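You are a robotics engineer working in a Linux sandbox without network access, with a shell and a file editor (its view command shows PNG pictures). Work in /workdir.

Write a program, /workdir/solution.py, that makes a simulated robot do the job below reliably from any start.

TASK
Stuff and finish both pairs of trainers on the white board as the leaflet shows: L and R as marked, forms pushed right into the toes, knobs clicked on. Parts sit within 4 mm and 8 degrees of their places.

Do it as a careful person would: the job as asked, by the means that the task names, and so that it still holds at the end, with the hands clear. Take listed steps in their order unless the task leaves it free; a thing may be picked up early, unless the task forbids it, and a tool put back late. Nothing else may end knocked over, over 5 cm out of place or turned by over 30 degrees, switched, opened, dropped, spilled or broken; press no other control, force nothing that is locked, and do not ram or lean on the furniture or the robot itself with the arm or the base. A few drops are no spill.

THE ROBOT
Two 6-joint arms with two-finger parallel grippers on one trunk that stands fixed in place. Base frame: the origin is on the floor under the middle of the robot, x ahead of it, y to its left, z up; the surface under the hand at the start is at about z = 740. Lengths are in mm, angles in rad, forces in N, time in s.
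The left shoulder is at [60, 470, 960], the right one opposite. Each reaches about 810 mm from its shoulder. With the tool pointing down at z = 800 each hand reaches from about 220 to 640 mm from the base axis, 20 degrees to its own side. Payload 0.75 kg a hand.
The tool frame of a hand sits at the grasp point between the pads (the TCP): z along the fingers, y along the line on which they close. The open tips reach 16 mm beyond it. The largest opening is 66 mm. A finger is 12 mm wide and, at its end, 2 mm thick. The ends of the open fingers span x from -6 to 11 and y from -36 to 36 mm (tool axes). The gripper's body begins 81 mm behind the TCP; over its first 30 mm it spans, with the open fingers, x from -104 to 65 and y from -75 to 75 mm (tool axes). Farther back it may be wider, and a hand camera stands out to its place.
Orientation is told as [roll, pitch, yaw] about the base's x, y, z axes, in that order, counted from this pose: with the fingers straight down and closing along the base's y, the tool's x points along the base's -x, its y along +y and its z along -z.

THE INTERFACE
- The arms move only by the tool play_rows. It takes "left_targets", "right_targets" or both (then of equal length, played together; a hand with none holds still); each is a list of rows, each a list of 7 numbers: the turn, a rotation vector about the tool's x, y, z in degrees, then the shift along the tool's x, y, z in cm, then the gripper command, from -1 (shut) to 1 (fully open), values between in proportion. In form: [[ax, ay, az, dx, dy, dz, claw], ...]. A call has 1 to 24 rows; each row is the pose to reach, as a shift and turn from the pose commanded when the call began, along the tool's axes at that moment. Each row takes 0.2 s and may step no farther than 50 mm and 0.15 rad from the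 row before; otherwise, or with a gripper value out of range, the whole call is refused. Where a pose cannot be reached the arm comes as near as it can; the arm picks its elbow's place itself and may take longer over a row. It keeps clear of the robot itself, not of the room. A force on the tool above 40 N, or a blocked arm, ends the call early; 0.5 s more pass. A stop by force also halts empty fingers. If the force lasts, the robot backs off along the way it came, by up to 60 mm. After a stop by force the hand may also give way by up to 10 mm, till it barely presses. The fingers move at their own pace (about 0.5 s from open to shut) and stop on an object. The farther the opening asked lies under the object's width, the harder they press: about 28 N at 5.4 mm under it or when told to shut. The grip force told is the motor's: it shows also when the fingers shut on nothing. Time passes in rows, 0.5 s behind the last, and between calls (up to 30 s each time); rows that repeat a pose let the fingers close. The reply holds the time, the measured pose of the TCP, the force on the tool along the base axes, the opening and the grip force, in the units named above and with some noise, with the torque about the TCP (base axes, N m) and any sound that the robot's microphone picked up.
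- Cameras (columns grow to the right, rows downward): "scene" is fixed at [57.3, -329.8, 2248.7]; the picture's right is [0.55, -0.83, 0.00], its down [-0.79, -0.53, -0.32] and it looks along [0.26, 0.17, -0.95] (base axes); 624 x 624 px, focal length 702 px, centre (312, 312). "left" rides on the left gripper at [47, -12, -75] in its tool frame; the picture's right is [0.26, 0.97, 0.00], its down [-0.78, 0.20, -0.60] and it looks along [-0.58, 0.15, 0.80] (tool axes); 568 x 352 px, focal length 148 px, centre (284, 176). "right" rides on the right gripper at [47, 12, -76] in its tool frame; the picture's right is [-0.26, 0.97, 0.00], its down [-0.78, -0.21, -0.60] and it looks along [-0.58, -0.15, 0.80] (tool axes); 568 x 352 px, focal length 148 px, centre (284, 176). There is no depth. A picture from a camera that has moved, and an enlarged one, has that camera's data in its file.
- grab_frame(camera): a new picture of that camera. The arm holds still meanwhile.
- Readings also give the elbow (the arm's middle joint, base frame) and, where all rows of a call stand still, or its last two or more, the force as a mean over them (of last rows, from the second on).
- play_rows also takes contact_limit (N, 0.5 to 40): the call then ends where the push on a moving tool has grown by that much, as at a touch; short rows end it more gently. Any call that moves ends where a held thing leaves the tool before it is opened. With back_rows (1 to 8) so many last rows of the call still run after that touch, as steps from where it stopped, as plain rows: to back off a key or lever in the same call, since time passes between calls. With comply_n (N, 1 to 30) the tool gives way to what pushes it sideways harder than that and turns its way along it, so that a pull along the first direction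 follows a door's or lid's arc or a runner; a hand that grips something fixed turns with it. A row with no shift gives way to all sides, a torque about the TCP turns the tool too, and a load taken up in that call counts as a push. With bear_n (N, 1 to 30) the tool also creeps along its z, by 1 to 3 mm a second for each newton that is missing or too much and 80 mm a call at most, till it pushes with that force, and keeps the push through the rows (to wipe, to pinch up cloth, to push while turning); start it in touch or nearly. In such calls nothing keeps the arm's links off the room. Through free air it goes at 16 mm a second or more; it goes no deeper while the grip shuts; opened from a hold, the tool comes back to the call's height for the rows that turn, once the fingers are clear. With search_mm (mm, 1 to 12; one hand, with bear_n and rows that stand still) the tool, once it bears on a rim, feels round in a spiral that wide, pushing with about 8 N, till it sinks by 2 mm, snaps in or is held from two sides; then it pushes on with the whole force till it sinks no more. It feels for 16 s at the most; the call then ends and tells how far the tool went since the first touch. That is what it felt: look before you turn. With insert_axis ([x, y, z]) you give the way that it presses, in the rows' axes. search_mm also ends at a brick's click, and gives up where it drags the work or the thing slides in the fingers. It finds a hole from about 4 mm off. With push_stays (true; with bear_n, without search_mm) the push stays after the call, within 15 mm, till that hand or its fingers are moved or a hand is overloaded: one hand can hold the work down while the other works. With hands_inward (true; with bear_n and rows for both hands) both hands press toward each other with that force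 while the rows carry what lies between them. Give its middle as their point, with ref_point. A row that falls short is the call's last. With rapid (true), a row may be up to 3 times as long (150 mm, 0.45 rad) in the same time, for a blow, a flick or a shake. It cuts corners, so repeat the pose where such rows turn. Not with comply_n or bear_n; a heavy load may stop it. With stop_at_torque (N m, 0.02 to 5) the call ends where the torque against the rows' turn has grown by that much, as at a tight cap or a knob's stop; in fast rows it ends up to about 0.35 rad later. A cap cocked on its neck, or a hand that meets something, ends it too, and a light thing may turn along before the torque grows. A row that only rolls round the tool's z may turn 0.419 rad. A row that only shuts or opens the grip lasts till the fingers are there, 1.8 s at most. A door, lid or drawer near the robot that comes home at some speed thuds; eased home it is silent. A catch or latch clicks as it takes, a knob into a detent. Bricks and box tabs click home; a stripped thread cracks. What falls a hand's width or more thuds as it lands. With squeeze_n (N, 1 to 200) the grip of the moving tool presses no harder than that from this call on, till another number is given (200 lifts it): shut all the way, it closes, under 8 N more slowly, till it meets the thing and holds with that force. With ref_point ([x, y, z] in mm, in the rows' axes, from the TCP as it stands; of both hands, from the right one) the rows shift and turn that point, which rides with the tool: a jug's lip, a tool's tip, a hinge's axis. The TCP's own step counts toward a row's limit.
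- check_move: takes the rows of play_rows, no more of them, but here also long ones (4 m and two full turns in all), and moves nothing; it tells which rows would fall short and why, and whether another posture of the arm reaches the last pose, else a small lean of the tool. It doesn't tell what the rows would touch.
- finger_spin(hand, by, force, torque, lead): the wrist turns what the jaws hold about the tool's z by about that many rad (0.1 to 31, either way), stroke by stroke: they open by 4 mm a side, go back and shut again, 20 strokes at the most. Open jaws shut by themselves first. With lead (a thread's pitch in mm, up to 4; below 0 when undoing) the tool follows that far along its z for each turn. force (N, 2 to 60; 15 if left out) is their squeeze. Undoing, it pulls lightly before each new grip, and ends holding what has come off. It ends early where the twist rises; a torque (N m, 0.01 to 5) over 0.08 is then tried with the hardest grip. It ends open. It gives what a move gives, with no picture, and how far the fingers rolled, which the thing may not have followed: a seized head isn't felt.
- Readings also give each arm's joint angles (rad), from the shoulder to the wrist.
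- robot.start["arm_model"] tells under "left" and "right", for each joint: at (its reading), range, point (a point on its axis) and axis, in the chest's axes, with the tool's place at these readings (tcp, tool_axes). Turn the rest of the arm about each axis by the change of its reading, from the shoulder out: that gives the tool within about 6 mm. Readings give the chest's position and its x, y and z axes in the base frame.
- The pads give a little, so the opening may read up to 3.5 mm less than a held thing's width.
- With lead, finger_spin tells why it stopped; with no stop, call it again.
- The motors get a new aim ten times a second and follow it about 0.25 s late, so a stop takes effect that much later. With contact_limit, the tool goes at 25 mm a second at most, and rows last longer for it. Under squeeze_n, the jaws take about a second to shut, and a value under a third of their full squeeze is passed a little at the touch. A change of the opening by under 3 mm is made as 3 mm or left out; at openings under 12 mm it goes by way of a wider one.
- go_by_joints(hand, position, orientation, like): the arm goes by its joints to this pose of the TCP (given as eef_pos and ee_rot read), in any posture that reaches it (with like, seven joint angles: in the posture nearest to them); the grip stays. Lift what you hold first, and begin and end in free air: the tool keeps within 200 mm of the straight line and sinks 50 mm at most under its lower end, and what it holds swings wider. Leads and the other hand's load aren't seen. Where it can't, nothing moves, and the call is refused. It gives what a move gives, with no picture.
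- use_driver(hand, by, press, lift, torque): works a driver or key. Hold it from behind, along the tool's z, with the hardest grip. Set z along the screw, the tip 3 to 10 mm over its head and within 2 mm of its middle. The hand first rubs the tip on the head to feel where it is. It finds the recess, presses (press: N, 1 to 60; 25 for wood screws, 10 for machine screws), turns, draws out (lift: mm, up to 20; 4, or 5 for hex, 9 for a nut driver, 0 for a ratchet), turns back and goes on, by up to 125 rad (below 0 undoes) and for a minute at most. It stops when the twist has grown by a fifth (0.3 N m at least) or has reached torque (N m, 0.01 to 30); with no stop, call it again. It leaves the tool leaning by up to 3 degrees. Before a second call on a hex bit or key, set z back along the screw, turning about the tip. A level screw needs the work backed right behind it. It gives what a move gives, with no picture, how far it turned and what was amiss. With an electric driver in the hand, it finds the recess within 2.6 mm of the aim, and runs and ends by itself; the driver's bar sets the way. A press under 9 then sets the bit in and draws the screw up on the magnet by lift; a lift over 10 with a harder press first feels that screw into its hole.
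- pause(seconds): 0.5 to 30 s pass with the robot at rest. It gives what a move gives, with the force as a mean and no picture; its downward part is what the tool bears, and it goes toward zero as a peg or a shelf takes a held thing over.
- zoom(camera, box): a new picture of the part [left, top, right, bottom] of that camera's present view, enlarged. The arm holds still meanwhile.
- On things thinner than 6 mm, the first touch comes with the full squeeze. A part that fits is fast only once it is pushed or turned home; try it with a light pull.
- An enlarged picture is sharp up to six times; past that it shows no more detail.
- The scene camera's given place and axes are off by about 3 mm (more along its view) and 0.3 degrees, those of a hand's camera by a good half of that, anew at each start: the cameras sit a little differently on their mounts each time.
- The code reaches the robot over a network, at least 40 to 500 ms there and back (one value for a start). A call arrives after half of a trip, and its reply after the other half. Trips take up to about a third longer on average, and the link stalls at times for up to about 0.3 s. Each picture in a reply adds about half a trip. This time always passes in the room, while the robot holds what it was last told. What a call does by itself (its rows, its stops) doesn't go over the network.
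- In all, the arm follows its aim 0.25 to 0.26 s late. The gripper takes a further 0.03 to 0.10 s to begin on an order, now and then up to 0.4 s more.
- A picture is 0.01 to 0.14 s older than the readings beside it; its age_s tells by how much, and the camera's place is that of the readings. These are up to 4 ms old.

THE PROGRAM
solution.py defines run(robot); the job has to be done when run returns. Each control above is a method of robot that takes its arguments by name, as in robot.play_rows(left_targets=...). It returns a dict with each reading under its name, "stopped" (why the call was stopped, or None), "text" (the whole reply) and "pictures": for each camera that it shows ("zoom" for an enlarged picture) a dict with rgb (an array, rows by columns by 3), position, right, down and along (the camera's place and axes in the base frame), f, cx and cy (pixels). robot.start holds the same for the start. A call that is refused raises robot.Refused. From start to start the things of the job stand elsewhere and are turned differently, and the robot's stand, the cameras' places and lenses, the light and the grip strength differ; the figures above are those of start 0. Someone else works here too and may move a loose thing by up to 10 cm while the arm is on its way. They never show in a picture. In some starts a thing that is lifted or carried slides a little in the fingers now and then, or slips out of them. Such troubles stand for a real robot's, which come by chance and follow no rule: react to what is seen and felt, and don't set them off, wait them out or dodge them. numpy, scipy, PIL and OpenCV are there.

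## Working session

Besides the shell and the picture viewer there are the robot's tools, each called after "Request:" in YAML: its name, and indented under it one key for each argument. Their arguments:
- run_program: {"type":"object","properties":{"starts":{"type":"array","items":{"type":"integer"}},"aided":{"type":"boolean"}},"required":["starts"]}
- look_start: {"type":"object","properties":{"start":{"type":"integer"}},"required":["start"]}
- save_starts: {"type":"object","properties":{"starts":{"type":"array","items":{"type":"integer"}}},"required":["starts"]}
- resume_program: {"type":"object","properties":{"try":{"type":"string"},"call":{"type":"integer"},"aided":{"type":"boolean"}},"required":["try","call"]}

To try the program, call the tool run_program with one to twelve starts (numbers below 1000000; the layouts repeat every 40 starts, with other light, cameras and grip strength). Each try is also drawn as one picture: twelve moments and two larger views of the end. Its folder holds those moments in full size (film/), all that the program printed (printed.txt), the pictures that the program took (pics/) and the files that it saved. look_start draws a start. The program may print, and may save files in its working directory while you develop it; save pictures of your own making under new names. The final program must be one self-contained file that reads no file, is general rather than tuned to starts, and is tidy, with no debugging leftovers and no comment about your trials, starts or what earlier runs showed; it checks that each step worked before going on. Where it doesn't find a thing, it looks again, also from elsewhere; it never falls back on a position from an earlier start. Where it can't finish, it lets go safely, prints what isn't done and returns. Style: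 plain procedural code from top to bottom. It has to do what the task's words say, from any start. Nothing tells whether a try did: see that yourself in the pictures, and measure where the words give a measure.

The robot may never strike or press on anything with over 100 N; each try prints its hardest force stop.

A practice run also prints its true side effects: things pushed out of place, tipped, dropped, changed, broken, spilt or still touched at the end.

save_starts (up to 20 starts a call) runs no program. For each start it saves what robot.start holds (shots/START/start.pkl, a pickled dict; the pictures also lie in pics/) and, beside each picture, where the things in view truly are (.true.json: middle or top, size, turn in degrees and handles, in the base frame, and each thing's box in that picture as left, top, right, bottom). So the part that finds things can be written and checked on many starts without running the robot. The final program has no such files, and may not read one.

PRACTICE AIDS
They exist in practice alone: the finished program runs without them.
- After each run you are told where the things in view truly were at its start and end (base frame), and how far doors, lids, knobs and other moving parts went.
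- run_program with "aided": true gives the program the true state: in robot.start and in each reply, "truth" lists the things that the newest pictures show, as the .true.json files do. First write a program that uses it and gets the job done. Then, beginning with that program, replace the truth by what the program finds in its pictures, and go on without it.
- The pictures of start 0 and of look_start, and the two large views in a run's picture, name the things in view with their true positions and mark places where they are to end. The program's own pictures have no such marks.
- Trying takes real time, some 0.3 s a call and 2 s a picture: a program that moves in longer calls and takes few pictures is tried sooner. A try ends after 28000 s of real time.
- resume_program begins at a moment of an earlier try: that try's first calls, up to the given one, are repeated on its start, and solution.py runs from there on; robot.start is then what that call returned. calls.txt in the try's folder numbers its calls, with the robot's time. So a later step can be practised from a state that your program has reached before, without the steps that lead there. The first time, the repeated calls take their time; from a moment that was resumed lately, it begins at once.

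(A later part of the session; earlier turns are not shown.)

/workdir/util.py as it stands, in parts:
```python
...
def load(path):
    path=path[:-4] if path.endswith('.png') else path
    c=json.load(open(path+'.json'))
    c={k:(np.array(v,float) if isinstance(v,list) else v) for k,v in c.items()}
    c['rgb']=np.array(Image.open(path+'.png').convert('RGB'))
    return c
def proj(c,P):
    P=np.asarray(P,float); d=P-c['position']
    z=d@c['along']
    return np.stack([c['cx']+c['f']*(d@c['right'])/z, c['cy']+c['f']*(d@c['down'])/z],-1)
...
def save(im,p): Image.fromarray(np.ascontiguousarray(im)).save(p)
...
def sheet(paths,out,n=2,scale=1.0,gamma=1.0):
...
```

Request:
run_program:
  starts: [4,9]
  aided: true

```text
start 4: the program ran to its end; ended at 86 s after 70 calls; force stops 0; side effects: none; picture: runs/006_start4/film.png
truly, at the start (base frame, mm): small black trainer middle [555.0, -238.0, 787.0], turned -92.0 degrees; small shoe form middle [279.0, 430.0, 756.0], turned 134.0 degrees; small black trainer middle [517.0, 418.0, 787.0], turned -78.0 degrees; small shoe form middle [322.0, 282.0, 756.0], turned 176.0 degrees; small orange trainer middle [518.0, 279.0, 787.0], turned -86.0 degrees; small shoe form middle [348.0, -262.0, 756.0], turned 30.0 degrees; small orange trainer middle [535.0, -459.0, 787.0], turned -37.0 degrees; small shoe form middle [346.0, -470.0, 756.0], turned 162.0 degrees; black size ring middle [324.0, -105.0, 747.0], turned 1.0 degrees; orange size ring middle [315.0, -33.0, 747.0], turned 50.0 degrees; yellow lot card middle [312.0, -163.0, 782.0], turned -5.0 degrees; lacing knob middle [339.0, 122.0, 746.0], turned -93.0 degrees; lacing knob middle [312.0, 194.0, 746.0], turned 67.0 degrees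; lacing knob middle [335.0, 60.0, 746.0], turned 130.0 degrees; lacing knob middle [283.0, 55.0, 746.0], turned -167.0 degrees; card stand middle [312.0, -163.0, 749.0], turned -5.0 degrees
truly, at the end (base frame, mm): small black trainer middle [555.0, -238.0, 787.0], turned -92.0 degrees; small shoe form middle [279.0, 430.0, 756.0], turned 134.0 degrees; small black trainer middle [517.0, 418.0, 787.0], turned -78.0 degrees; small shoe form middle [322.0, 282.0, 756.0], turned 176.0 degrees; small orange trainer middle [518.0, 279.0, 787.0], turned -86.0 degrees; small shoe form middle [348.0, -262.0, 756.0], turned 30.0 degrees; small orange trainer middle [535.0, -459.0, 787.0], turned -37.0 degrees; small shoe form middle [346.0, -470.0, 756.0], turned 162.0 degrees; black size ring middle [324.0, -105.0, 747.0], turned 1.0 degrees; orange size ring middle [315.0, -33.0, 747.0], turned 50.0 degrees; yellow lot card middle [312.0, -163.0, 782.0], turned -5.0 degrees; lacing knob middle [339.0, 122.0, 746.0], turned -93.0 degrees; lacing knob middle [312.0, 194.0, 746.0], turned 67.0 degrees; lacing knob middle [335.0, 60.0, 746.0], turned 130.0 degrees; lacing knob middle [283.0, 55.0, 746.0], turned -167.0 degrees
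truly, parts that move: small orange left trainer tongue turns from -40 (shut) to 75 (open) degrees: 0 at the start, 0 to 0 on the way, 0 at the end; small black left trainer tongue turns from -40 (shut) to 75 (open) degrees: 0 at the start, 0 to 0 on the way, 0 at the end

start 9: the program ran to its end; ended at 74 s after 70 calls; force stops 0; side effects: none; picture: runs/006_start9/film.png
truly, at the start (base frame, mm): small black trainer middle [491.0, -357.0, 787.0], turned 80.0 degrees; small shoe form middle [369.0, 351.0, 756.0], turned 157.0 degrees; small black trainer middle [560.0, 343.0, 787.0], turned 108.0 degrees; small shoe form middle [338.0, 193.0, 756.0], turned -168.0 degrees; small orange trainer middle [534.0, 177.0, 787.0], turned -98.0 degrees; small shoe form middle [314.0, -373.0, 756.0], turned 5.0 degrees; small orange trainer middle [489.0, -556.0, 787.0], turned 180.0 degrees; small shoe form middle [349.0, -532.0, 756.0], turned 82.0 degrees; black size ring middle [339.0, -186.0, 747.0], turned -42.0 degrees; orange size ring middle [283.0, -181.0, 747.0], turned -95.0 degrees; yellow lot card middle [298.0, -252.0, 782.0], turned 0.0 degrees; lacing knob middle [322.0, 91.0, 746.0], turned 58.0 degrees; lacing knob middle [286.0, 38.0, 746.0], turned 100.0 degrees; lacing knob middle [344.0, 7.0, 746.0], turned -3.0 degrees; lacing knob middle [336.0, -72.0, 746.0], turned -59.0 degrees; small black left trainer tongue middle [489.0, -357.0, 805.0], turned to 0.0 degrees (shut -40.0, open 75.0)
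truly, at the end (base frame, mm): small black trainer middle [491.0, -357.0, 787.0], turned 80.0 degrees; small shoe form middle [369.0, 351.0, 756.0], turned 157.0 degrees; small black trainer middle [560.0, 343.0, 787.0], turned 108.0 degrees; small shoe form middle [338.0, 193.0, 756.0], turned -168.0 degrees; small orange trainer middle [534.0, 177.0, 787.0], turned -98.0 degrees; small shoe form middle [314.0, -373.0, 756.0], turned 5.0 degrees; small orange trainer middle [489.0, -556.0, 787.0], turned 180.0 degrees; small shoe form middle [349.0, -532.0, 756.0], turned 82.0 degrees; black size ring middle [339.0, -186.0, 747.0], turned -42.0 degrees; orange size ring middle [283.0, -181.0, 747.0], turned -95.0 degrees; yellow lot card middle [298.0, -252.0, 782.0], turned 0.0 degrees; lacing knob middle [322.0, 91.0, 746.0], turned 58.0 degrees; lacing knob middle [286.0, 38.0, 746.0], turned 100.0 degrees; lacing knob middle [344.0, 7.0, 746.0], turned -3.0 degrees; lacing knob middle [336.0, -72.0, 746.0], turned -59.0 degrees; small orange right trainer tongue middle [489.0, -558.0, 805.0], turned to 0.0 degrees (shut -40.0, open 75.0)
truly, parts that move: small black left trainer tongue turns from -40 (shut) to 75 (open) degrees: 0 at the start, 0 to 0 on the way, 0 at the end; small orange right trainer tongue turns from -40 (shut) to 75 (open) degrees: 0 at the start, 0 to 0 on the way, 0 at the end; small orange left trainer tongue turns from -40 (shut) to 75 (open) degrees: 0 at the start, 0 to 0 on the way, 0 at the end
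```

```bash
cd /workdir; d=$(ls -d runs/* | tail -1); ls -la $d; cat $d/log.txt
```

```text
total 27784
drwxr-xr-x 4 agent agent     4096 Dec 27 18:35 .
drwxr-xr-x 9 agent agent     4096 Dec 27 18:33 ..
-rw-r--r-- 1 agent agent     1291 Jan  1  1970 calls.txt
-rw-r--r-- 1 agent agent 27356953 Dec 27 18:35 data.pkl
drwxr-xr-x 2 agent agent     4096 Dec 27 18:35 film
-rw-r--r-- 1 agent agent  1059369 Jan  1  1970 film.png
-rw-r--r-- 1 agent agent     2512 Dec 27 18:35 log.txt
drwxr-xr-x 2 agent agent     4096 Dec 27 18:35 pics
-rw-r--r-- 1 agent agent        0 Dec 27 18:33 printed.txt
-rw-r--r-- 1 agent agent     5338 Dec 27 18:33 solution.py
left [ 0.86  0.71  0.    1.15 -0.07  0.56 -2.06] [ -2.62   4.58 -12.06   1.33   1.05   0.1 ]
left [ 1.14  0.71  0.    0.99 -0.32  1.1  -0.58] [-0.63  2.37 -9.23  0.95  0.7  -0.1 ]
left [ 1.16  0.41  0.    1.65 -0.55  0.61 -1.04] [  0.59   3.92 -22.74   2.28   1.4    0.67]
left [ 0.99  0.87  0.    0.68 -0.18  1.14  1.09] [ -2.22   1.48 -10.19   1.07   0.6   -0.64]
left [ 0.94  0.86  0.    0.81 -0.44  0.96 -1.39] [-1.89  0.38 -9.36  0.56  0.8   0.31]
left [ 0.62  0.46  0.    1.55  0.63  0.53 -1.44] [ -2.83   0.53 -26.43   1.75   2.11  -0.55]
left [0.98 0.34 0.   1.79 0.17 0.38 2.26] [ -1.34   3.47 -21.24   2.35   1.24  -0.1 ]
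left [ 0.72  0.7   0.    1.    0.26  0.98 -0.71] [ -2.14   1.81 -10.42   0.74   0.79   0.19]
left [ 0.93  0.93  0.    0.75  0.05  0.83 -0.31] [ -3.36   4.81 -13.16   1.35   1.27  -0.1 ]
left [ 0.77  0.45  0.    1.43  0.11  0.84 -0.13] [ -0.47   0.17 -24.08   1.99   1.42  -0.52]
left [0.75 0.49 0.   1.53 0.37 0.71 0.62] [-1.77  0.13 -3.85  0.71  0.2  -0.54]
left [ 1.1   0.68  0.    1.17 -0.27  1.    1.38] [-1.14  3.83 -8.77  0.62  0.78 -0.18]
left [ 0.9   0.64  0.    1.15 -0.25  1.05 -0.2 ] [ -5.2    3.17 -30.54   2.29   1.93   0.17]
left [ 0.83  0.14  0.    1.96  0.26  0.44 -0.74] [ -1.85   0.41 -17.35   1.92   1.87  -0.24]
right [ 0.64  0.64  0.    1.2  -0.    1.28 -1.91] [-2.93 -2.96 -5.74 -0.56  0.86 -0.27]
right [ 0.54 -0.2   0.    2.41  0.22  0.45 -1.18] [-1.49  0.26 -9.7  -1.18  1.49  0.57]
right [ 0.84  0.21  0.    1.96 -0.19  0.74 -0.57] [-2.71 -3.83 -3.86 -0.03  0.66 -0.22]
right [ 0.89  0.27  0.    1.89 -0.12  0.75  0.34] [-2.1  -5.24 -4.82 -0.89  0.45  0.33]
right [ 1.02  0.3   0.    1.72 -0.56  0.74 -0.04] [-2.25 -4.73 -6.99 -0.44  0.97 -0.68]
right [ 0.88  0.23  0.    1.83 -0.25  0.86 -1.12] [ -1.66  -0.33 -16.99  -1.78   1.31  -0.24]
right [ 0.79  0.55  0.    1.6  -0.53  0.34 -1.67] [-4.91 -3.48 -7.87 -0.74  1.07 -0.56]
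right [ 0.94  0.19  0.    1.96 -0.36  0.69 -0.96] [  0.74  -1.65 -16.23  -1.83   1.07   0.28]
right [ 0.41  0.32  0.    2.04  1.26  0.48 -2.33] [-1.57  1.47 -0.89 -0.21  0.11  0.54]
right [0.7  0.1  0.   2.   0.08 0.63 0.66] [ -3.8   -4.23 -19.67  -1.61   2.     0.23]
right [0.57 0.48 0.   1.33 0.04 0.96 1.52] [-3.9  -0.44 -7.77 -0.46  0.84  0.29]
right [ 0.7   0.34  0.    1.79  0.2   0.4  -1.75] [ -2.07  -3.3  -23.54  -1.62   2.06   0.02]
right [ 1.22  0.35  0.    2.04 -1.55  0.66 -1.5 ] [ -0.51  -2.9  -18.33  -1.83   1.09  -0.23]
right [ 0.88  0.58  0.    1.17 -0.03  1.33  1.6 ] [-2.63 -1.66 -6.7  -0.63  0.29  0.21]
```

```bash
cd /workdir; ls runs; ls -la --time-style=full-iso runs/006_start4 runs/006_start9 | grep -E "data|solution"; python3 - <<'EOF'
from util import *
import pickle
D=pickle.load(open('runs/006_start9/data.pkl','rb'))
sheet([x[3]['rgb'] for x in D['hand'][::3]][:9],'w/a.png',3,0.75)
E=pickle.load(open('runs/006_start4/data.pkl','rb'))
sheet([s['rgb'] for s in E['scene'][1:5]],'w/b.png',2)
EOF
```

```text
002_start0
003_start0
004_start16
004_start4
005_start6
006_start4
006_start9
-rw-r--r-- 1 agent agent 27356736 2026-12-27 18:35:53.771415839 +0000 data.pkl
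-rw-r--r-- 1 agent agent     5338 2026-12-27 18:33:35.796285862 +0000 solution.py
-rw-r--r-- 1 agent agent 27356953 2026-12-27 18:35:37.103415230 +0000 data.pkl
-rw-r--r-- 1 agent agent     5338 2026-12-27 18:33:35.580313785 +0000 solution.py
```

View /workdir/w/a.png

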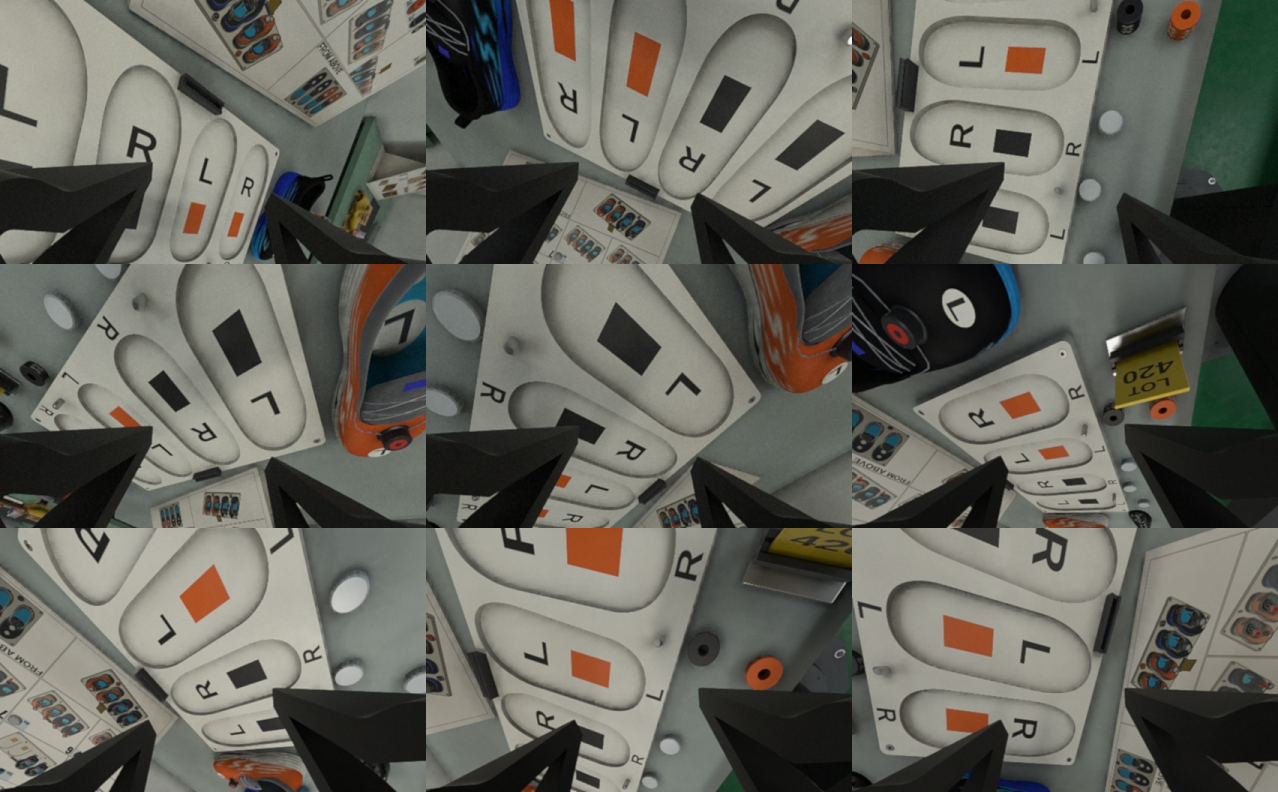

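View /workdir/w/b.png

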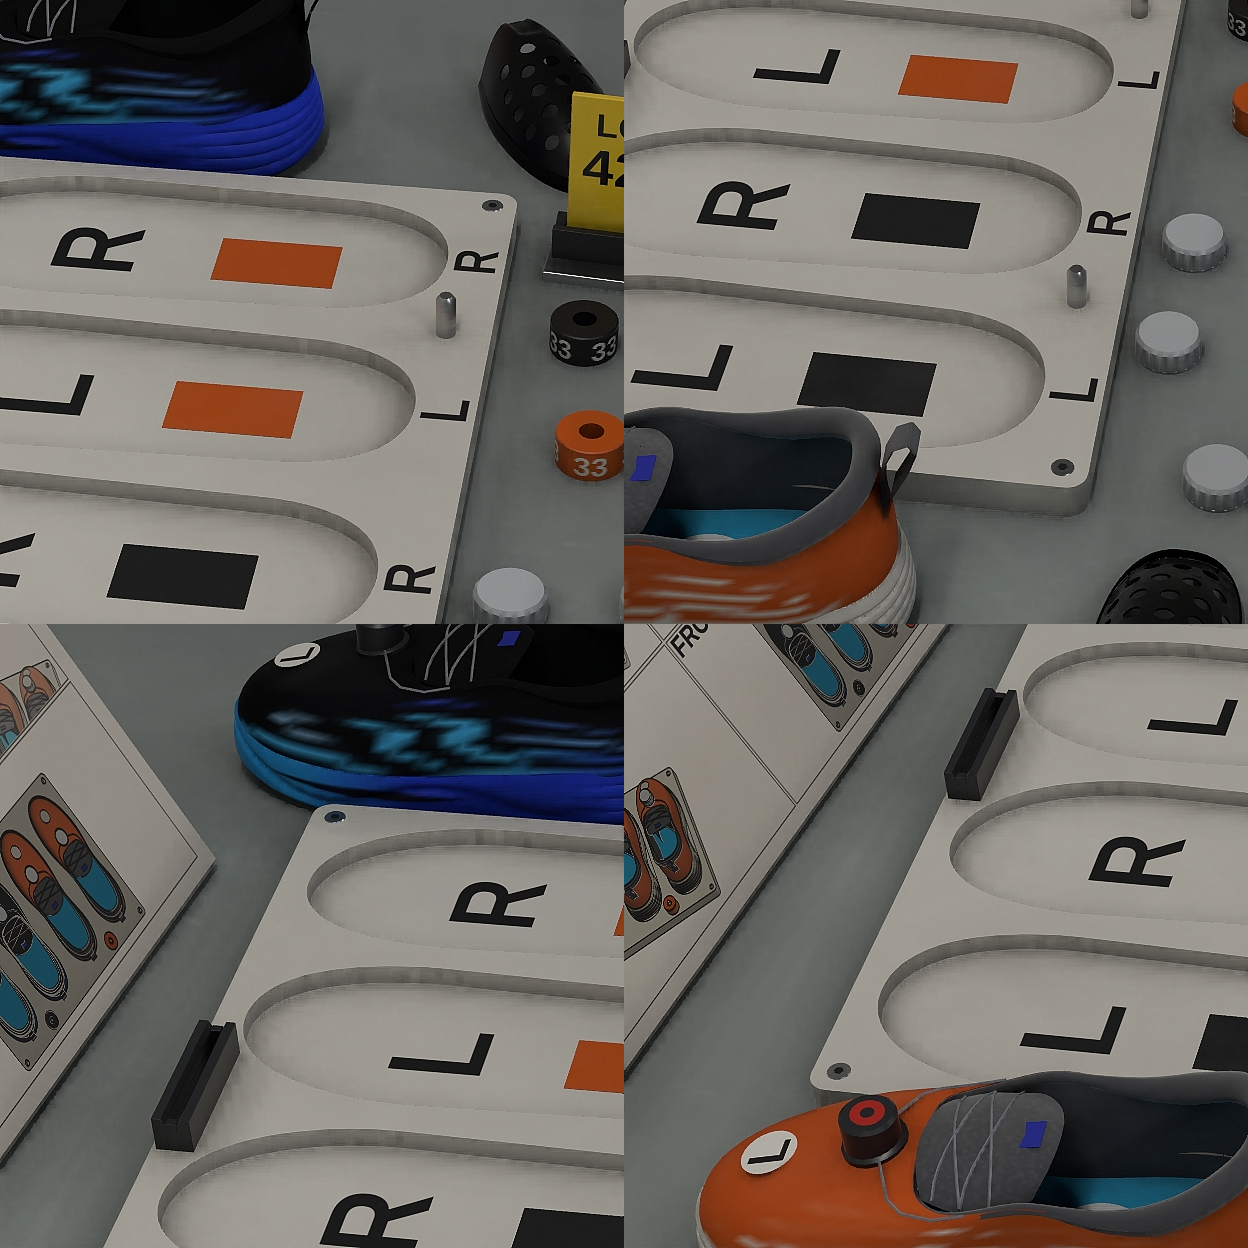

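```bash
cd /workdir; cat >> util.py <<'EOF'
def mosaic(cs,x0,x1,y0,y1,z,res):
    xs=np.arange(x1,x0,-res); ys=np.arange(y1,y0,-res)
    X,Y=np.meshgrid(xs,ys,indexing='ij'); out=np.zeros(X.shape+(3,),np.uint8); best=np.zeros(X.shape)
    for c in cs:
        uv=proj(c,np.stack([X,Y,np.full_like(X,z)],-1)).astype(np.float32)-0.5
        H,W=c['rgb'].shape[:2]
        m=np.minimum(np.minimum(uv[...,0],W-uv[...,0]),np.minimum(uv[...,1],H-uv[...,1]))
        im=cv2.remap(c['rgb'],uv[...,0],uv[...,1],cv2.INTER_CUBIC); k=m>best; out[k]=im[k]; best[k]=m[k]
    return out
def grid(im,x1,y1,res,step=20,col=(255,255,0)):
    im=im.copy();H,W=im.shape[:2]
    for x in np.arange(np.floor(x1/step)*step,x1-H*res,-step):
        r=int(round((x1-x)/res)); im[r,::4]=col; cv2.putText(im,'%g'%x,(0,r-2),0,0.38,col,1)
    for y in np.arange(np.floor(y1/step)*step,y1-W*res,-step):
        r=int(round((y1-y)/res)); im[::4,r]=col; cv2.putText(im,'%g'%y,(r+1,10),0,0.38,col,1)
    return im
EOF
python3 - <<'EOF'
from util import *
import pickle
from scipy import ndimage as ni
np.set_printoptions(precision=1,suppress=True)
for s,box in ((9,(330,660,-330,130)),(4,(330,680,-230,240))):
    D=pickle.load(open(f'runs/006_start{s}/data.pkl','rb'))
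    for z in (745,755):
        m=mosaic(D['scene'][1:5],*box,z,0.25)
        g=m.astype(float)[...,2]; w=np.percentile(g,80)
        lab,n=ni.label(g<0.45*w)
        print(s,z)
        for i,sl in enumerate(ni.find_objects(lab)):
            k=lab[sl]==i+1; a=k.sum()/16
            if 15<a<2000:
                r,c=np.nonzero(k); r=r+sl[0].start;c=c+sl[1].start
                x=box[1]-r*.25;y=box[3]-c*.25
                print('  ',round(a),np.array([x.mean(),y.mean()]),np.array([x.min(),x.max(),y.min(),y.max()]))
        if s==4: break
D=pickle.load(open(f'runs/006_start9/data.pkl','rb'))
m=mosaic(D['scene'][1:5],330,660,-330,130,755,0.35); save(grid(m,660,130,0.35),'w/a.png')
EOF
```

```text
9 745
   296 [649.5 -59.3] [ 638.   660.  -121.5   -0.2]
   1108 [ 535.4 -320.4] [ 407.   660.  -329.8 -301.2]
   1410 [560.7 124.1] [482.8 628.  114.8 130. ]
   1167 [612.5 -84.8] [ 603.   622.  -115.8  -53.8]
   96 [ 619.5 -204.2] [ 619.2  620.2 -280.2 -124.5]
   1597 [ 486.3 -292.3] [ 358.   612.8 -298.5 -281. ]
   333 [524.6  68.7] [511.8 546.2  50.2  76. ]
   333 [ 524.8 -131.3] [ 511.8  546.2 -149.8 -124.2]
   563 [ 530.4 -235.2] [ 512.5  545.8 -252.2 -222. ]
   562 [530.2 -35.1] [512.5 545.5 -52.  -22. ]
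   1312 [ 436.8 -323.8] [ 335.2  504.5 -329.8 -313.5]
   18 [ 476.6 -316.8] [ 467.8  485.2 -319.8 -314. ]
   1463 [ 454.1 -236.1] [ 429.2  479.  -251.  -221.2]
   1466 [453.9  63.9] [429.  478.8  49.2  78.8]
   1466 [453.9 -36.1] [429.2 478.8 -51.  -21.2]
   1464 [ 454.1 -136.1] [ 429.2  478.8 -151.  -121.2]
   79 [ 371.1 -133.6] [ 364.8  381.8 -142.8 -130. ]
   78 [371.   67.9] [364.5 381.5  58.8  71.2]
   137 [ 374.1 -236.2] [ 365.2  381.5 -244.5 -229.8]
   130 [373.8 -34.9] [365.  381.2 -43.  -28.5]
   1019 [ 347.  -193.8] [ 330.2  360.8 -278.2 -156.8]
   176 [353.9   2.9] [331.5 360.5 -22.2  39.8]
   73 [357.9 -74.5] [ 355.8  358.8 -102.8  -44.5]
   34 [337.7 -87. ] [330.2 346.2 -89.  -83. ]
   82 [ 331.7 -252.1] [ 330.2  334.2 -268.2 -235. ]
9 755
   345 [647.6 -71. ] [ 634.2  660.  -145.8   -1.8]
   1328 [ 542.8 -320.6] [ 405.2  660.  -329.8 -300. ]
   1657 [556.8 122.8] [480.2 628.2 112.2 130. ]
   1150 [608.9 -85.5] [ 599.5  618.5 -116.   -54.8]
   91 [ 615.9 -204. ] [ 615.5  616.5 -279.2 -122. ]
   1573 [ 483.7 -291.2] [ 356.8  609.2 -297.5 -280. ]
   328 [521.7  66.8] [509.  543.2  48.5  74. ]
   330 [ 522.1 -131.5] [ 509.   543.2 -150.  -124.5]
   553 [ 527.5 -234.6] [ 509.8  542.8 -251.5 -221.5]
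   554 [527.4 -36.2] [509.8 542.5 -53.  -23. ]
   1532 [ 431.8 -323.5] [ 330.2  506.5 -329.8 -312.2]
   1444 [ 451.8 -136.3] [ 427.2  476.5 -151.  -121.8]
   1438 [ 451.9 -235.5] [ 427.2  476.5 -250.2 -220.8]
   1439 [451.6  62. ] [427.  476.2  47.2  76.8]
   1445 [451.7 -37.2] [427.2 476.2 -51.8 -22.5]
   15 [ 439.4 -308.1] [ 423.2  452.8 -309.8 -307.2]
   77 [ 369.5 -133.8] [ 363.2  380.2 -142.8 -130.5]
   76 [369.4  66. ] [363.  380.   56.8  69.2]
   133 [ 372.4 -235.6] [ 363.8  379.8 -244.  -229.2]
   128 [372.2 -36. ] [363.5 379.5 -44.2 -29.5]
   972 [ 346.1 -193.7] [ 330.2  359.5 -277.2 -156.8]
   173 [352.4   1.5] [330.2 359.2 -23.5  38. ]
   72 [356.5 -75.9] [ 354.5  357.2 -103.2  -49. ]
   30 [337.2 -87.6] [330.2 345.  -89.8 -83.8]
   50 [ 331.1 -252.2] [ 330.2  333.  -266.8 -236.2]
4 745
   74 [677.5 233.8] [672.5 680.  221.5 240. ]
   1081 [662.5  20. ] [ 643.2  680.  -149.5  196. ]
   22 [677.9  69.5] [675.5 680.   48.2  91.8]
   70 [669.  -53.2] [ 662.5  680.  -111.    -3.5]
   48 [676.4 -35.8] [672.8 680.  -42.  -30. ]
   36 [678.2 -54.1] [675.5 680.  -64.5 -47.8]
   93 [677.  -83.2] [672.2 680.  -96.8 -74.8]
   124 [ 675.2 -111.6] [ 669.2  680.  -128.5 -101.8]
   109 [664.7 -52.9] [ 653.8  676.5 -153.    47. ]
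   56 [670.3 -89.7] [666.5 674.2 -96.  -83.5]
   329 [ 635.7 -204.2] [ 614.5  657.  -227.5 -186.2]
   1675 [ 541.9 -207.9] [ 443.8  644.8 -229.8 -199. ]
   51 [ 619.6 -227.9] [ 610.2  631.2 -229.8 -224.8]
   1523 [610.1  -4.2] [599.5 620.8 -44.   34.8]
   53 [ 605.8 -189.6] [ 601.5  609.8 -193.8 -185.2]
   157 [ 584.5 -227.4] [ 563.5  603.5 -229.8 -223.5]
   29 [551.1 235.2] [548.  553.  226.5 240. ]
   115 [544.7 228.8] [540.  551.5 214.5 240. ]
   345 [520.4 -31.9] [507.5 542.  -50.5 -24.5]
   346 [520.2 167.9] [507.2 541.8 149.2 175.2]
   577 [ 526.1 -135.5] [ 508.2  541.5 -152.5 -122. ]
   578 [525.8  64.3] [508.  541.2  47.   77.5]
   38 [538.2 234.9] [535.  540.5 226.  240. ]
   1492 [449.7 -36.7] [424.8 474.8 -51.8 -21.5]
   1494 [ 449.9 -136.6] [ 425.   474.8 -151.8 -121.5]
   1483 [449.4 163. ] [424.5 474.5 148.  178.2]
   1490 [449.6  63.1] [424.8 474.5  48.   78.2]
   1319 [431.7 220.3] [384.2 460.8 181.5 240. ]
   20 [377.9  83.8] [375.2 380.8  81.5  86.2]
   44 [ 375.9 -118.7] [ 372.8  380.8 -126.  -107.5]
   84 [366.9 -45.5] [360.2 377.8 -54.8 -41.8]
   86 [366.4 156.7] [360.  377.5 147.5 160.5]
   140 [ 369.9 -148.7] [ 360.8  377.5 -157.2 -142. ]
   140 [369.5  53.5] [360.5 377.   44.8  60.2]
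   52 [ 367.4 -191.5] [ 363.   371.5 -195.5 -187.5]
   57 [366.6 197. ] [362.2 371.  192.8 201.2]
   887 [351.9  51. ] [ 330.2  366.8 -180.8  222.5]
   1279 [ 339.  -190.4] [ 330.2  363.5 -229.8 -135.5]
   33 [ 356.3 -157.6] [ 355.5  357.  -178.8 -141.8]
   131 [339.6  71.2] [330.2 349.   56.   79.8]
   122 [ 332.1 -107.7] [ 330.2  334.8 -124.8  -86.2]
```

View /workdir/w/a.png

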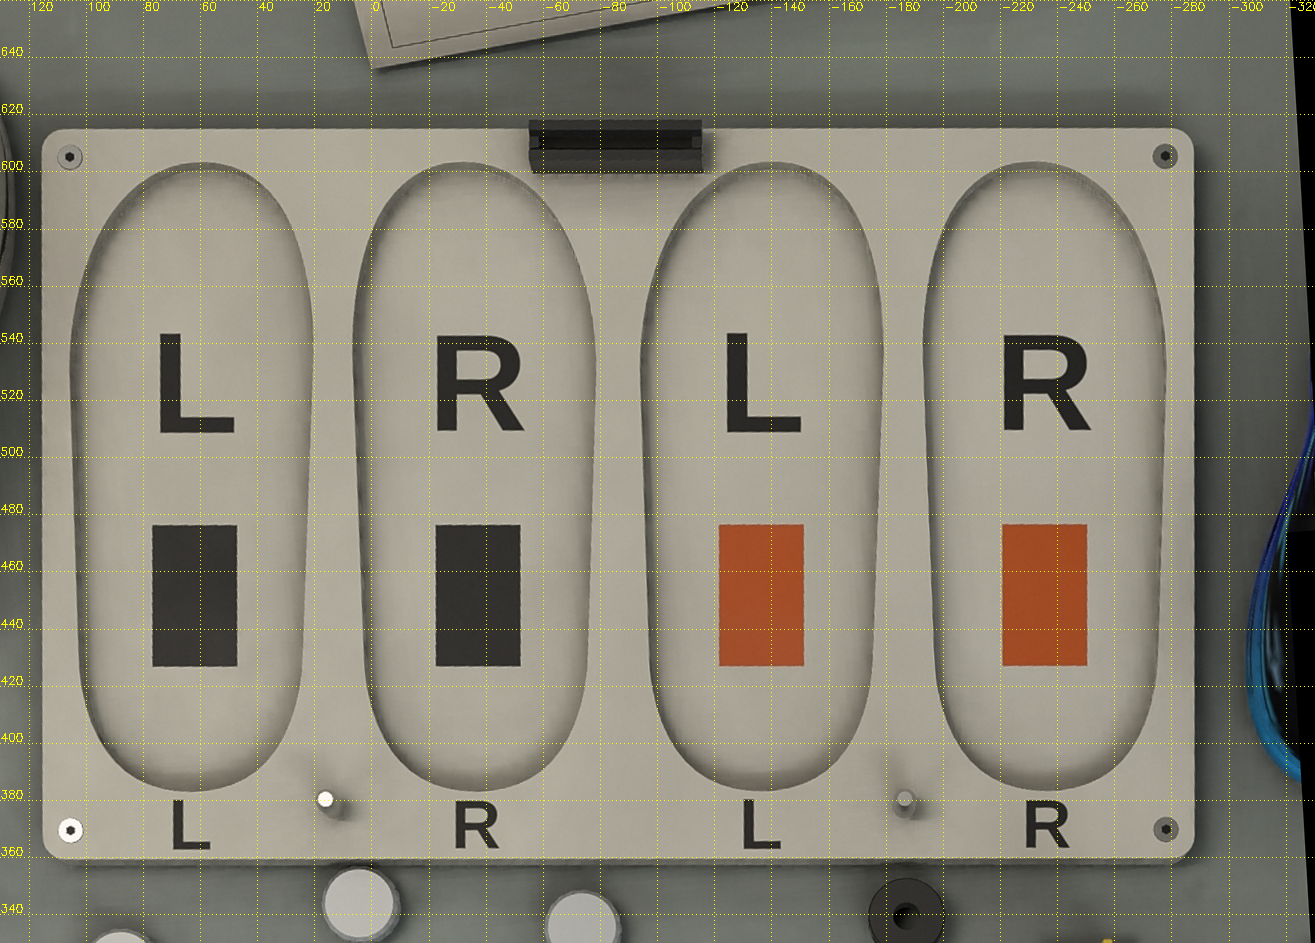

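```bash
cd /workdir; python3 - <<'EOF'
from util import *
import pickle
np.set_printoptions(precision=1,suppress=True,linewidth=200)
D=pickle.load(open(f'runs/006_start9/data.pkl','rb'))
res=0.1
def poly(z,box,eps=0.25):
    m=mosaic(D['scene'][1:5],*box,z,res)[...,2].astype(float)
    k=(m<(np.percentile(m,95)+np.percentile(m,5))/2).astype(np.uint8)
    cs,_=cv2.findContours(k,cv2.RETR_LIST,cv2.CHAIN_APPROX_NONE)
    for c in cs:
        if cv2.contourArea(c)<300: continue
        p=cv2.approxPolyDP(c,eps/res,True)[:,0]
        print(np.c_[box[1]-p[:,1]*res,box[3]-p[:,0]*res].round(1).tolist())
poly(745,(505,552,44,82),0.5);poly(745,(505,552,-58,-16),0.4);poly(745,(505,552,-156,-118),0.5)
poly(754,(362,382,54,74),0.4);poly(754,(362,382,-47,-26),0.6)
EOF
cat > vis.py <<'EOF'
import numpy as np, cv2
from scipy.spatial.transform import Rotation as Rot
def pose(R,p):
    T=np.eye(4);T[:3,:3]=R;T[:3,3]=p;return T
def inv(T): return pose(T[:3,:3].T,-T[:3,:3].T@T[:3,3])
def apply(T,P): return np.asarray(P,float)@T[:3,:3].T+T[:3,3]
def rv(R): return Rot.from_matrix(R[:3,:3]).as_rotvec()
def camera_pose(pic):
    R=np.array([pic['right'],pic['down'],pic['along']],float).T
    return pose(Rot.from_matrix(R).as_matrix(),pic['position'])
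def pixels(pic,P):
    return pic['f']*P[...,:2]/np.maximum(P[...,2:],1e-3)+[pic['cx']-0.5,pic['cy']-0.5]
def outline(xy,z,step=3.,sign=1,ch=0,closed=True,trim=0.):
    "edge points of a polygon: point, tangent, channel; channel grows to the right of the tangent (outside, for sign 1)"
    P=np.c_[np.asarray(xy,float)[:,:2],np.broadcast_to(z,len(xy))]
    if closed:
        if np.sum(P[:,0]*np.roll(P[:,1],-1)-P[:,1]*np.roll(P[:,0],-1))*sign<0: P=P[::-1]
        P=np.vstack([P,P[:1]])
    out=[]
    for a,b in zip(P[:-1],P[1:]):
        L=np.linalg.norm(b-a);n=max(1,int(round(L/step)))
        out+=[[*(a+(b-a)*(i+.5)/n),*((b-a)/L),ch] for i in range(n)]
    return np.array(out)
def circle(c,r,n=24,sign=1,ch=0):
    a=sign*np.arange(n)*2*np.pi/n
    return np.c_[c[0]+r*np.cos(a),c[1]+r*np.sin(a),np.full(n,c[2]),-sign*np.sin(a),sign*np.cos(a),np.zeros(n),np.full(n,ch)]
def moved(T,E): return np.c_[apply(T,E[:,:3]),E[:,3:6]@T[:3,:3].T,E[:,6]]
def channels(pic,blur=0.8):
    r,g,b=np.moveaxis(cv2.GaussianBlur(pic['rgb'].astype(np.float32),(0,0),blur),2,0)
    return np.stack([b,r-g,r-b])
def sample(ch,k,uv):
    H,W=ch.shape[1:]
    u=np.clip(uv[...,0],0,W-1);v=np.clip(uv[...,1],0,H-1)+H*k
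    return cv2.remap(ch.reshape(-1,W),u.astype(np.float32),v.astype(np.float32),cv2.INTER_LINEAR)
def look_edges(pic,E):
    uv=pixels(pic,E[:,:3]);t=pixels(pic,E[:,:3]+0.2*E[:,3:6])-uv
    t/=np.linalg.norm(t,axis=1,keepdims=True)+1e-9
    H,W=pic['rgb'].shape[:2]
    ok=(E[:,2]>15)&(uv[:,0]>2)&(uv[:,0]<W-3)&(uv[:,1]>2)&(uv[:,1]<H-3)
    if 'free' in pic: ok&=pic['free'][np.clip(uv[:,1],0,H-1).astype(int),np.clip(uv[:,0],0,W-1).astype(int)]
    return uv,np.c_[-t[:,1],t[:,0]],ok
def find_edges(pic,ch,E,reach):
    uv,n,ok=look_edges(pic,E)
    s=np.arange(-reach-1,reach+1.01,0.5)
    prof=sample(ch,E[:,6:7],uv[:,None]+s[None,:,None]*n[:,None])
    g=prof[:,2:]-prof[:,:-2];s=s[1:-1]
    i=np.clip(np.argmax(g*np.exp(-0.5*(s/reach)**2),1),1,len(s)-2);j=np.arange(len(E))
    a,b,c=g[j,i-1],g[j,i],g[j,i+1]
    off=s[i]+0.5*np.clip(0.5*(a-c)/np.minimum(a-2*b+c,-1e-6),-1,1)
    w=np.clip(b/12,0,1)*(b>2.5)*(b>=a)*(b>=c)*ok
    return uv+off[:,None]*n,n,w,ok
def nudge(T,d,centre):
    R=Rot.from_rotvec(d[:3]).as_matrix()
    return pose(R,centre+d[3:]-R@centre)@T
def align(pic,E,T,centre,sig,reaches=(10,6,4,3,2,2)):
    "T: shape -> camera. Returns refined T, share of edges found, rms"
    ch=channels(pic);d=np.zeros(6);sig=np.asarray(sig,float);T0=T
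    for reach in reaches:
        T=nudge(T0,d,centre)
        hit,n,w,ok=find_edges(pic,ch,moved(T,E),reach)
        for _ in range(3):
            P=apply(nudge(T0,d,centre),E[:,:3]);r=np.sum((hit-pixels(pic,P))*n,1)
            z=np.maximum(P[:,2:],1)
            G=pic['f']/z*np.c_[n,-np.sum(n*P[:,:2],1)/z[:,0]]
            J=np.c_[np.cross(P-centre-d[3:],G),G]
            k=w/(1+(r/(0.25*reach))**2)/max(1,0.25*reach)**2
            A=J.T@(J*k[:,None])+np.diag(sig**-2.)
            d=d+np.linalg.solve(A,J.T@(k*r)-d*sig**-2.)
    good=(w>0.2)&(abs(r)<1)
    return nudge(T0,d,centre),good.sum(),ok.sum(),np.sqrt(np.mean(r[good]**2)) if good.any() else 9,np.linalg.inv(A)
def coarse(pic,E,T,centre,span,step,blur=2.5):
    ch=channels(pic,blur);best=(-1,T)
    for roll in np.arange(-span,span+1e-6,step*1.5):
        for_=[]
        g=np.arange(-span,span+1e-6,step)
        M=moved(nudge(T,np.r_[0,0,roll,0,0,0],centre),E)
        uv,n,ok=look_edges(pic,M);M=M[ok];n=n[ok]
        if len(M)<10: continue
        a,b=[x.ravel() for x in np.meshgrid(g,g)]
        R=Rot.from_rotvec(np.c_[a,b,0*a]).as_matrix()
        uv=pixels(pic,np.einsum('kij,nj->kni',R,M[:,:3]))
        s=np.clip(sample(ch,M[:,6],uv+2*n)-sample(ch,M[:,6],uv-2*n),-10,25).sum(1)
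        i=s.argmax()
        if s[i]>best[0]: best=(s[i],pose(R[i],[0,0,0])@nudge(T,np.r_[0,0,roll,0,0,0],centre))
    return best[1]
def draw(pic,E,T,col=(0,255,0),im=None,scale=1):
    im=cv2.resize(pic['rgb'],None,fx=scale,fy=scale,interpolation=cv2.INTER_CUBIC) if im is None else im
    P=apply(T,E[:,:3]);P=P[P[:,2]>5]
    for u,v in (pixels(pic,P)+0.5)*scale-0.5:
        if 0<=u<im.shape[1]-1 and 0<=v<im.shape[0]-1: im[int(round(v)),int(round(u))]=col
    return im
EOF
```

```text
[[546.2, 76.1], [511.6, 76.0], [511.5, 50.2], [516.9, 50.3], [517.1, 68.9], [546.0, 69.0]]
[[540.2, -28.5], [540.5, -38.8], [539.9, -41.4], [537.7, -43.7], [533.2, -43.7], [531.4, -42.3], [530.4, -40.3], [530.2, -28.7]]
[[545.6, -21.9], [512.3, -21.8], [512.3, -28.5], [525.1, -28.8], [525.0, -37.0], [512.3, -44.9], [512.3, -52.3], [526.0, -43.5], [528.3, -47.5], [532.8, -50.5], [537.9, -50.7], [542.3, -48.5], [544.6, -45.0], [545.6, -40.6]]
[[546.4, -124.0], [511.8, -124.1], [511.6, -149.7], [517.1, -149.8], [517.3, -131.1], [546.4, -131.0]]
[[380.3, 69.6], [363.2, 69.7], [363.1, 57.0], [365.7, 57.0], [365.9, 66.3], [380.2, 66.3]]
[[377.1, -32.5], [377.2, -39.1], [375.8, -40.4], [373.7, -40.2], [372.4, -38.6], [372.3, -32.8]]
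[[380.0, -29.4], [363.5, -29.3], [363.5, -32.5], [369.5, -32.5], [369.9, -34.8], [369.4, -37.2], [363.6, -40.8], [363.5, -44.3], [370.1, -40.1], [373.4, -43.4], [378.0, -42.8], [379.9, -39.1]]
```

```bash
cd /workdir; cat > models.py <<'EOF'
from vis import *
GL=np.array([[17.3,11.6],[-17.3,11.6],[-17.3,-14.1],[-11.9,-14.1],[-11.9,4.6],[17.3,4.6]])
GR=np.array([[16.6,14.3],[-16.7,14.3],[-16.7,7.5],[-3.9,7.4],[-3.9,-0.9],[-16.7,-8.8],[-16.7,-16.2],[-3,-7.4],[-0.7,-11.4],[3.8,-14.4],[8.9,-14.6],[13.3,-12.4],[15.6,-8.9],[16.6,-4.5]])
GH=np.array([[11.3,7.6],[11.3,-2.7],[10.9,-5.3],[8.7,-7.6],[4.2,-7.6],[2.4,-6.2],[1.3,-4.2],[1.3,7.6]])
def letter(k,c,s,step=4):
    if k==0: return outline(GL*s+c[:2],c[2],step)
    return np.vstack([outline(GR*s+c[:2],c[2],step),outline(GH*s+c[:2],c[2],step,-1)])
def box(cx,cy,a,b): return [[cx-a,cy-b],[cx+a,cy-b],[cx+a,cy+b],[cx-a,cy+b]]
def groups(fl=4,top=12):
    G={}
    G['patch']=np.vstack([outline(box(-34,150-100*i,25,15),fl,5) for i in range(4)])
    G['L']=np.vstack([letter(0,[41,150-100*i+0.6,fl],1) for i in (0,2)])
    G['R']=np.vstack([letter(1,[41,150-100*i,fl],1) for i in (1,3)])
    G['l']=np.vstack([letter(0,[-116,150-100*i+0.3,top],.5,3) for i in (0,2)])
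    G['r']=np.vstack([letter(1,[-116,150-100*i,top],.5,3) for i in (1,3)])
    G['screw']=np.vstack([circle([a,b,top],1.6,8) for a in(-118,118) for b in(-192,192)])
    return G
EOF
cat > t1.py <<'EOF'
from util import *
from models import *
import pickle
np.set_printoptions(precision=2,suppress=True,linewidth=200)
G=groups();E=np.vstack(list(G.values()))
out={}
for s,B in ((9,[488,-86.1,740]),(4,[483.6,13.2,740])):
    D=pickle.load(open(f'runs/006_start{s}/data.pkl','rb'))
    TB=pose(np.eye(3),B);ims=[];res=[]
    for h,P,r,z in D['hand']:
        C=camera_pose(z);T0=inv(C)@TB
        T=coarse(z,E,T0,np.zeros(3),0.12,0.012)
        T,n,m,rms,cov=align(z,E,T,np.zeros(3),[.1]*3+[15]*3,(14,10,6,4,3,2,2))
        C1=TB@inv(T)
        tcp=np.array(r[h+'_eef_pos']);dT=C1@inv(C)
        print(h,n,m,round(rms,2),'rot',np.degrees(rv(dT)),'cam',C1[:3,3]-C[:3,3],'tcp',apply(dT,tcp)-tcp,np.sqrt(np.diag(cov))[3:])
        ims.append(draw(z,E,T));res.append((h,P,r,z,T,n,m))
    out[s]=(TB,res)
    sheet(ims,f'w/fit{s}.png',5,0.5)
pickle.dump(out,open('w/fits.pkl','wb'))
EOF
python3 t1.py
```

```text
left 192 272 0.32 rot [-1.82  0.73  0.93] cam [1.18 1.9  1.35] tcp [ 1.29 -0.37  3.35] [0.74 1.11 0.29]
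left 278 334 0.33 rot [-1.66  1.11  0.28] cam [-1.69 -0.49 -0.63] tcp [-2.5  -2.03  0.69] [0.8  0.72 0.3 ]
left 292 359 0.37 rot [-1.7   1.1   0.72] cam [-2.34  0.33 -1.35] tcp [-2.84 -1.62  0.43] [0.49 0.5  0.31]
left 243 306 0.38 rot [-1.98  0.74  0.14] cam [-2.19 -0.21  1.55] tcp [-2.87 -1.9   0.8 ] [0.69 0.92 0.53]
left 171 258 0.34 rot [-1.79  0.69  0.25] cam [-0.8   0.16 -0.92] tcp [-1.39 -1.95  0.63] [1.33 1.48 0.25]
left 248 391 0.34 rot [-1.3  -0.17  1.73] cam [ 0.32  2.92 -0.63] tcp [2.87 3.15 1.3 ] [0.52 0.49 0.26]
left 204 290 0.35 rot [-1.98  0.17  1.46] cam [-0.41  1.84  2.51] tcp [-0.76 -0.77  2.34] [0.68 0.71 0.58]
left 260 325 0.33 rot [-1.88  0.19  0.92] cam [-0.13  1.03 -0.61] tcp [0.9  0.24 1.63] [0.66 0.62 0.39]
left 187 234 0.35 rot [-1.83  0.53  0.74] cam [-0.95  0.69  0.47] tcp [-0.36  0.23  2.27] [0.65 0.48 0.3 ]
left 267 404 0.38 rot [-1.88  0.17  1.06] cam [-1.58  0.06 -0.02] tcp [-0.82 -0.61  1.44] [0.52 0.64 0.37]
left 300 364 0.38 rot [-1.81 -0.03  1.34] cam [-0.57  0.76  1.17] tcp [-0.1  -0.05  1.78] [0.4  0.52 0.32]
left 284 398 0.35 rot [-2.05  0.97  0.47] cam [-3.13 -0.56  1.26] tcp [-4.21 -2.16 -0.14] [0.39 0.4  0.26]
left 266 396 0.35 rot [-1.91  0.66  0.58] cam [-1.92 -0.17 -0.81] tcp [-2.12 -1.6   0.14] [0.46 0.44 0.25]
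left 326 432 0.35 rot [-1.55  0.11  1.46] cam [-1.41  0.71 -0.18] tcp [0.38 0.73 1.72] [0.61 0.71 0.35]
right 243 366 0.3 rot [ 0.93  3.56 -5.18] cam [ -0.05 -10.69  -7.23] tcp [-1.19 -6.47 -4.53] [0.53 0.55 0.2 ]
right 356 432 0.34 rot [ 2.42  4.53 -5.39] cam [-0.37 -2.68 -7.72] tcp [ 2.07 -3.97 -7.71] [0.63 0.66 0.45]
right 248 326 0.32 rot [ 0.56  3.51 -6.45] cam [ 0.57 -6.64 -6.42] tcp [ 2.23 -9.45 -7.81] [0.41 0.57 0.21]
right 227 419 0.33 rot [ 0.27  3.7  -6.22] cam [ 5.59 -4.05 -3.86] tcp [  3.85 -10.    -7.47] [0.54 0.66 0.26]
right 239 334 0.35 rot [ 1.15  3.46 -6.5 ] cam [ 4.62 -8.91 -7.97] tcp [  7.55 -14.17 -10.25] [0.8  0.58 0.3 ]
right 271 369 0.31 rot [ 0.55  3.24 -6.34] cam [  0.31 -10.66  -8.77] tcp [  1.48 -10.54  -8.6 ] [0.59 0.43 0.26]
right 130 192 0.31 rot [ 1.88  3.58 -6.38] cam [  7.37 -17.88 -12.82] tcp [  8.56 -15.88 -11.35] [0.89 1.36 0.36]
right 256 349 0.32 rot [ 0.57  3.07 -6.68] cam [  1.41 -11.66  -9.65] tcp [  3.76 -12.3   -9.75] [0.51 0.47 0.23]
right 216 298 0.31 rot [ 4.3   4.31 -3.98] cam [ 3.6  -0.55 -3.17] tcp [ 7.8  -0.73  1.16] [0.62 0.48 0.31]
right 292 397 0.34 rot [ 1.53  4.58 -5.61] cam [ 9.12 -3.6  -2.71] tcp [ 4.25 -7.78 -7.44] [0.4  0.47 0.28]
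right 212 272 0.33 rot [ 2.16  4.28 -4.71] cam [11.11 -8.64 -3.46] tcp [ 2.79 -8.35 -7.01] [1.04 0.97 0.77]
right 222 298 0.34 rot [ 1.93  4.96 -5.1 ] cam [  2.18  -9.51 -10.27] tcp [ 4.14 -8.08 -8.14] [0.59 0.53 0.21]
right 219 387 0.37 rot [ 2.72  0.63 -6.96] cam [ 19.95 -21.01  -6.01] tcp [ 18.7  -20.99  -6.5 ] [0.54 0.49 0.35]
right 279 374 0.34 rot [ 0.34  3.84 -5.01] cam [11.69 -8.81 -3.55] tcp [  3.05 -10.64  -5.55] [0.82 0.77 0.29]
left 232 294 0.2 rot [ 2.77 -2.4  -4.41] cam [ -3.9  -11.61   0.12] tcp [-4.77 -7.77 -2.51] [0.65 1.17 0.27]
left 291 334 0.19 rot [ 1.81 -1.79 -4.86] cam [-2.13 -3.89 -1.61] tcp [-5.02 -4.57 -2.43] [0.67 0.63 0.3 ]
left 265 293 0.17 rot [ 2.26 -2.02 -4.51] cam [-9.97 -2.59 -5.96] tcp [-8.3  -7.12 -3.09] [0.48 0.52 0.34]
left 321 388 0.19 rot [ 2.14 -2.03 -4.73] cam [ -3.7  -10.91   0.73] tcp [-5.   -8.15 -1.04] [0.44 0.43 0.33]
left 291 331 0.21 rot [ 2.16 -2.24 -4.65] cam [-5.72 -0.92 -5.04] tcp [-7.28 -4.51 -4.04] [0.47 0.45 0.33]
left 188 240 0.2 rot [ 3.   -1.63 -4.29] cam [-2.86 -8.71  0.97] tcp [-4.48 -6.46 -1.02] [1.22 1.59 0.28]
left 295 404 0.22 rot [ 2.72 -2.74 -4.58] cam [-1.78 -3.73 -4.73] tcp [-6.67 -4.71 -7.04] [0.49 0.41 0.22]
left 241 289 0.18 rot [ 1.39 -2.34 -4.06] cam [-3.24 -3.96 -4.14] tcp [-5.59 -2.57 -5.75] [0.78 0.74 0.29]
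left 246 328 0.17 rot [ 1.39 -1.93 -4.62] cam [-3.12 -7.52 -2.98] tcp [-4.44 -3.74 -4.95] [0.42 0.49 0.18]
left 272 351 0.25 rot [ 2.06 -2.56 -4.68] cam [-4.3  -0.85 -6.92] tcp [-7.14 -3.15 -6.91] [0.44 0.43 0.32]
left 235 265 0.23 rot [ 2.06 -2.91 -4.51] cam [-5.44 -2.24 -5.83] tcp [-8.73 -4.99 -5.56] [0.54 0.31 0.24]
left 299 424 0.19 rot [ 2.03 -2.12 -4.94] cam [-3.19 -0.97 -5.25] tcp [-6.24 -3.27 -5.52] [0.67 0.48 0.25]
left 297 348 0.21 rot [ 1.   -2.16 -5.06] cam [-4.49 -1.22 -5.1 ] tcp [-7.04 -3.68 -4.56] [0.44 0.41 0.21]
left 282 396 0.17 rot [ 1.27 -1.89 -5.01] cam [-6.46  0.07 -7.  ] tcp [-7.49 -2.4  -6.33] [0.33 0.31 0.16]
right 208 303 0.32 rot [-1.41  1.63 -2.77] cam [ 1.5  -3.63 -7.21] tcp [ 2.55 -6.89 -9.67] [0.92 0.5  0.21]
right 276 390 0.36 rot [-1.15  2.93 -1.13] cam [ 2.9  -2.35 -5.55] tcp [-0.38 -4.8  -8.57] [0.41 0.61 0.33]
right 335 404 0.34 rot [-1.26  2.18 -2.49] cam [ 5.46 -3.48 -6.98] tcp [  4.68  -7.73 -10.31] [0.4  0.52 0.38]
right 182 254 0.39 rot [ 1.42 -1.33 -3.1 ] cam [15.87 -0.71 -0.95] tcp [16.99 -4.86  1.35] [0.56 0.5  0.28]
right 214 396 0.35 rot [-1.48  2.4  -2.04] cam [ 2.95 -2.21 -6.05] tcp [ 1.49 -5.87 -9.29] [0.33 0.45 0.24]
right 299 427 0.39 rot [-0.91  2.9  -1.39] cam [-0.79 -0.75 -7.79] tcp [-1.53 -1.97 -9.85] [0.66 0.67 0.47]
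right 236 324 0.36 rot [-1.9   1.68 -2.41] cam [ 1.6  -2.39 -5.44] tcp [ 1.83 -6.07 -8.2 ] [0.43 0.62 0.22]
right 270 347 0.36 rot [-1.97  1.7  -2.21] cam [ 1.49 -2.81 -5.75] tcp [ 1.57 -6.36 -8.55] [0.34 0.5  0.2 ]
right 201 277 0.35 rot [-1.32  1.4  -2.85] cam [ 3.08 -3.79 -6.46] tcp [ 4.86 -7.21 -8.97] [1.12 0.71 0.36]
right 211 321 0.33 rot [-1.7   1.52 -2.49] cam [-0.61 -4.82 -8.11] tcp [-0.66 -6.77 -9.26] [0.5  0.63 0.33]
right 222 317 0.35 rot [-1.73  1.33 -2.65] cam [ 0.53 -4.55 -7.99] tcp [ 1.31 -6.85 -9.65] [0.43 0.54 0.26]
right 204 298 0.36 rot [0.98 3.19 0.38] cam [-1.59  4.17 -5.41] tcp [-3.48  4.61 -4.31] [0.64 0.49 0.31]
right 263 416 0.35 rot [-1.52  2.53 -1.72] cam [ 4.26 -3.72 -7.25] tcp [  1.52  -7.25 -10.05] [0.45 0.42 0.27]
right 190 262 0.36 rot [-1.54  2.38 -1.6 ] cam [ 2.05 -4.62 -8.72] tcp [-1.82 -7.79 -9.7 ] [1.02 0.96 0.8 ]
```

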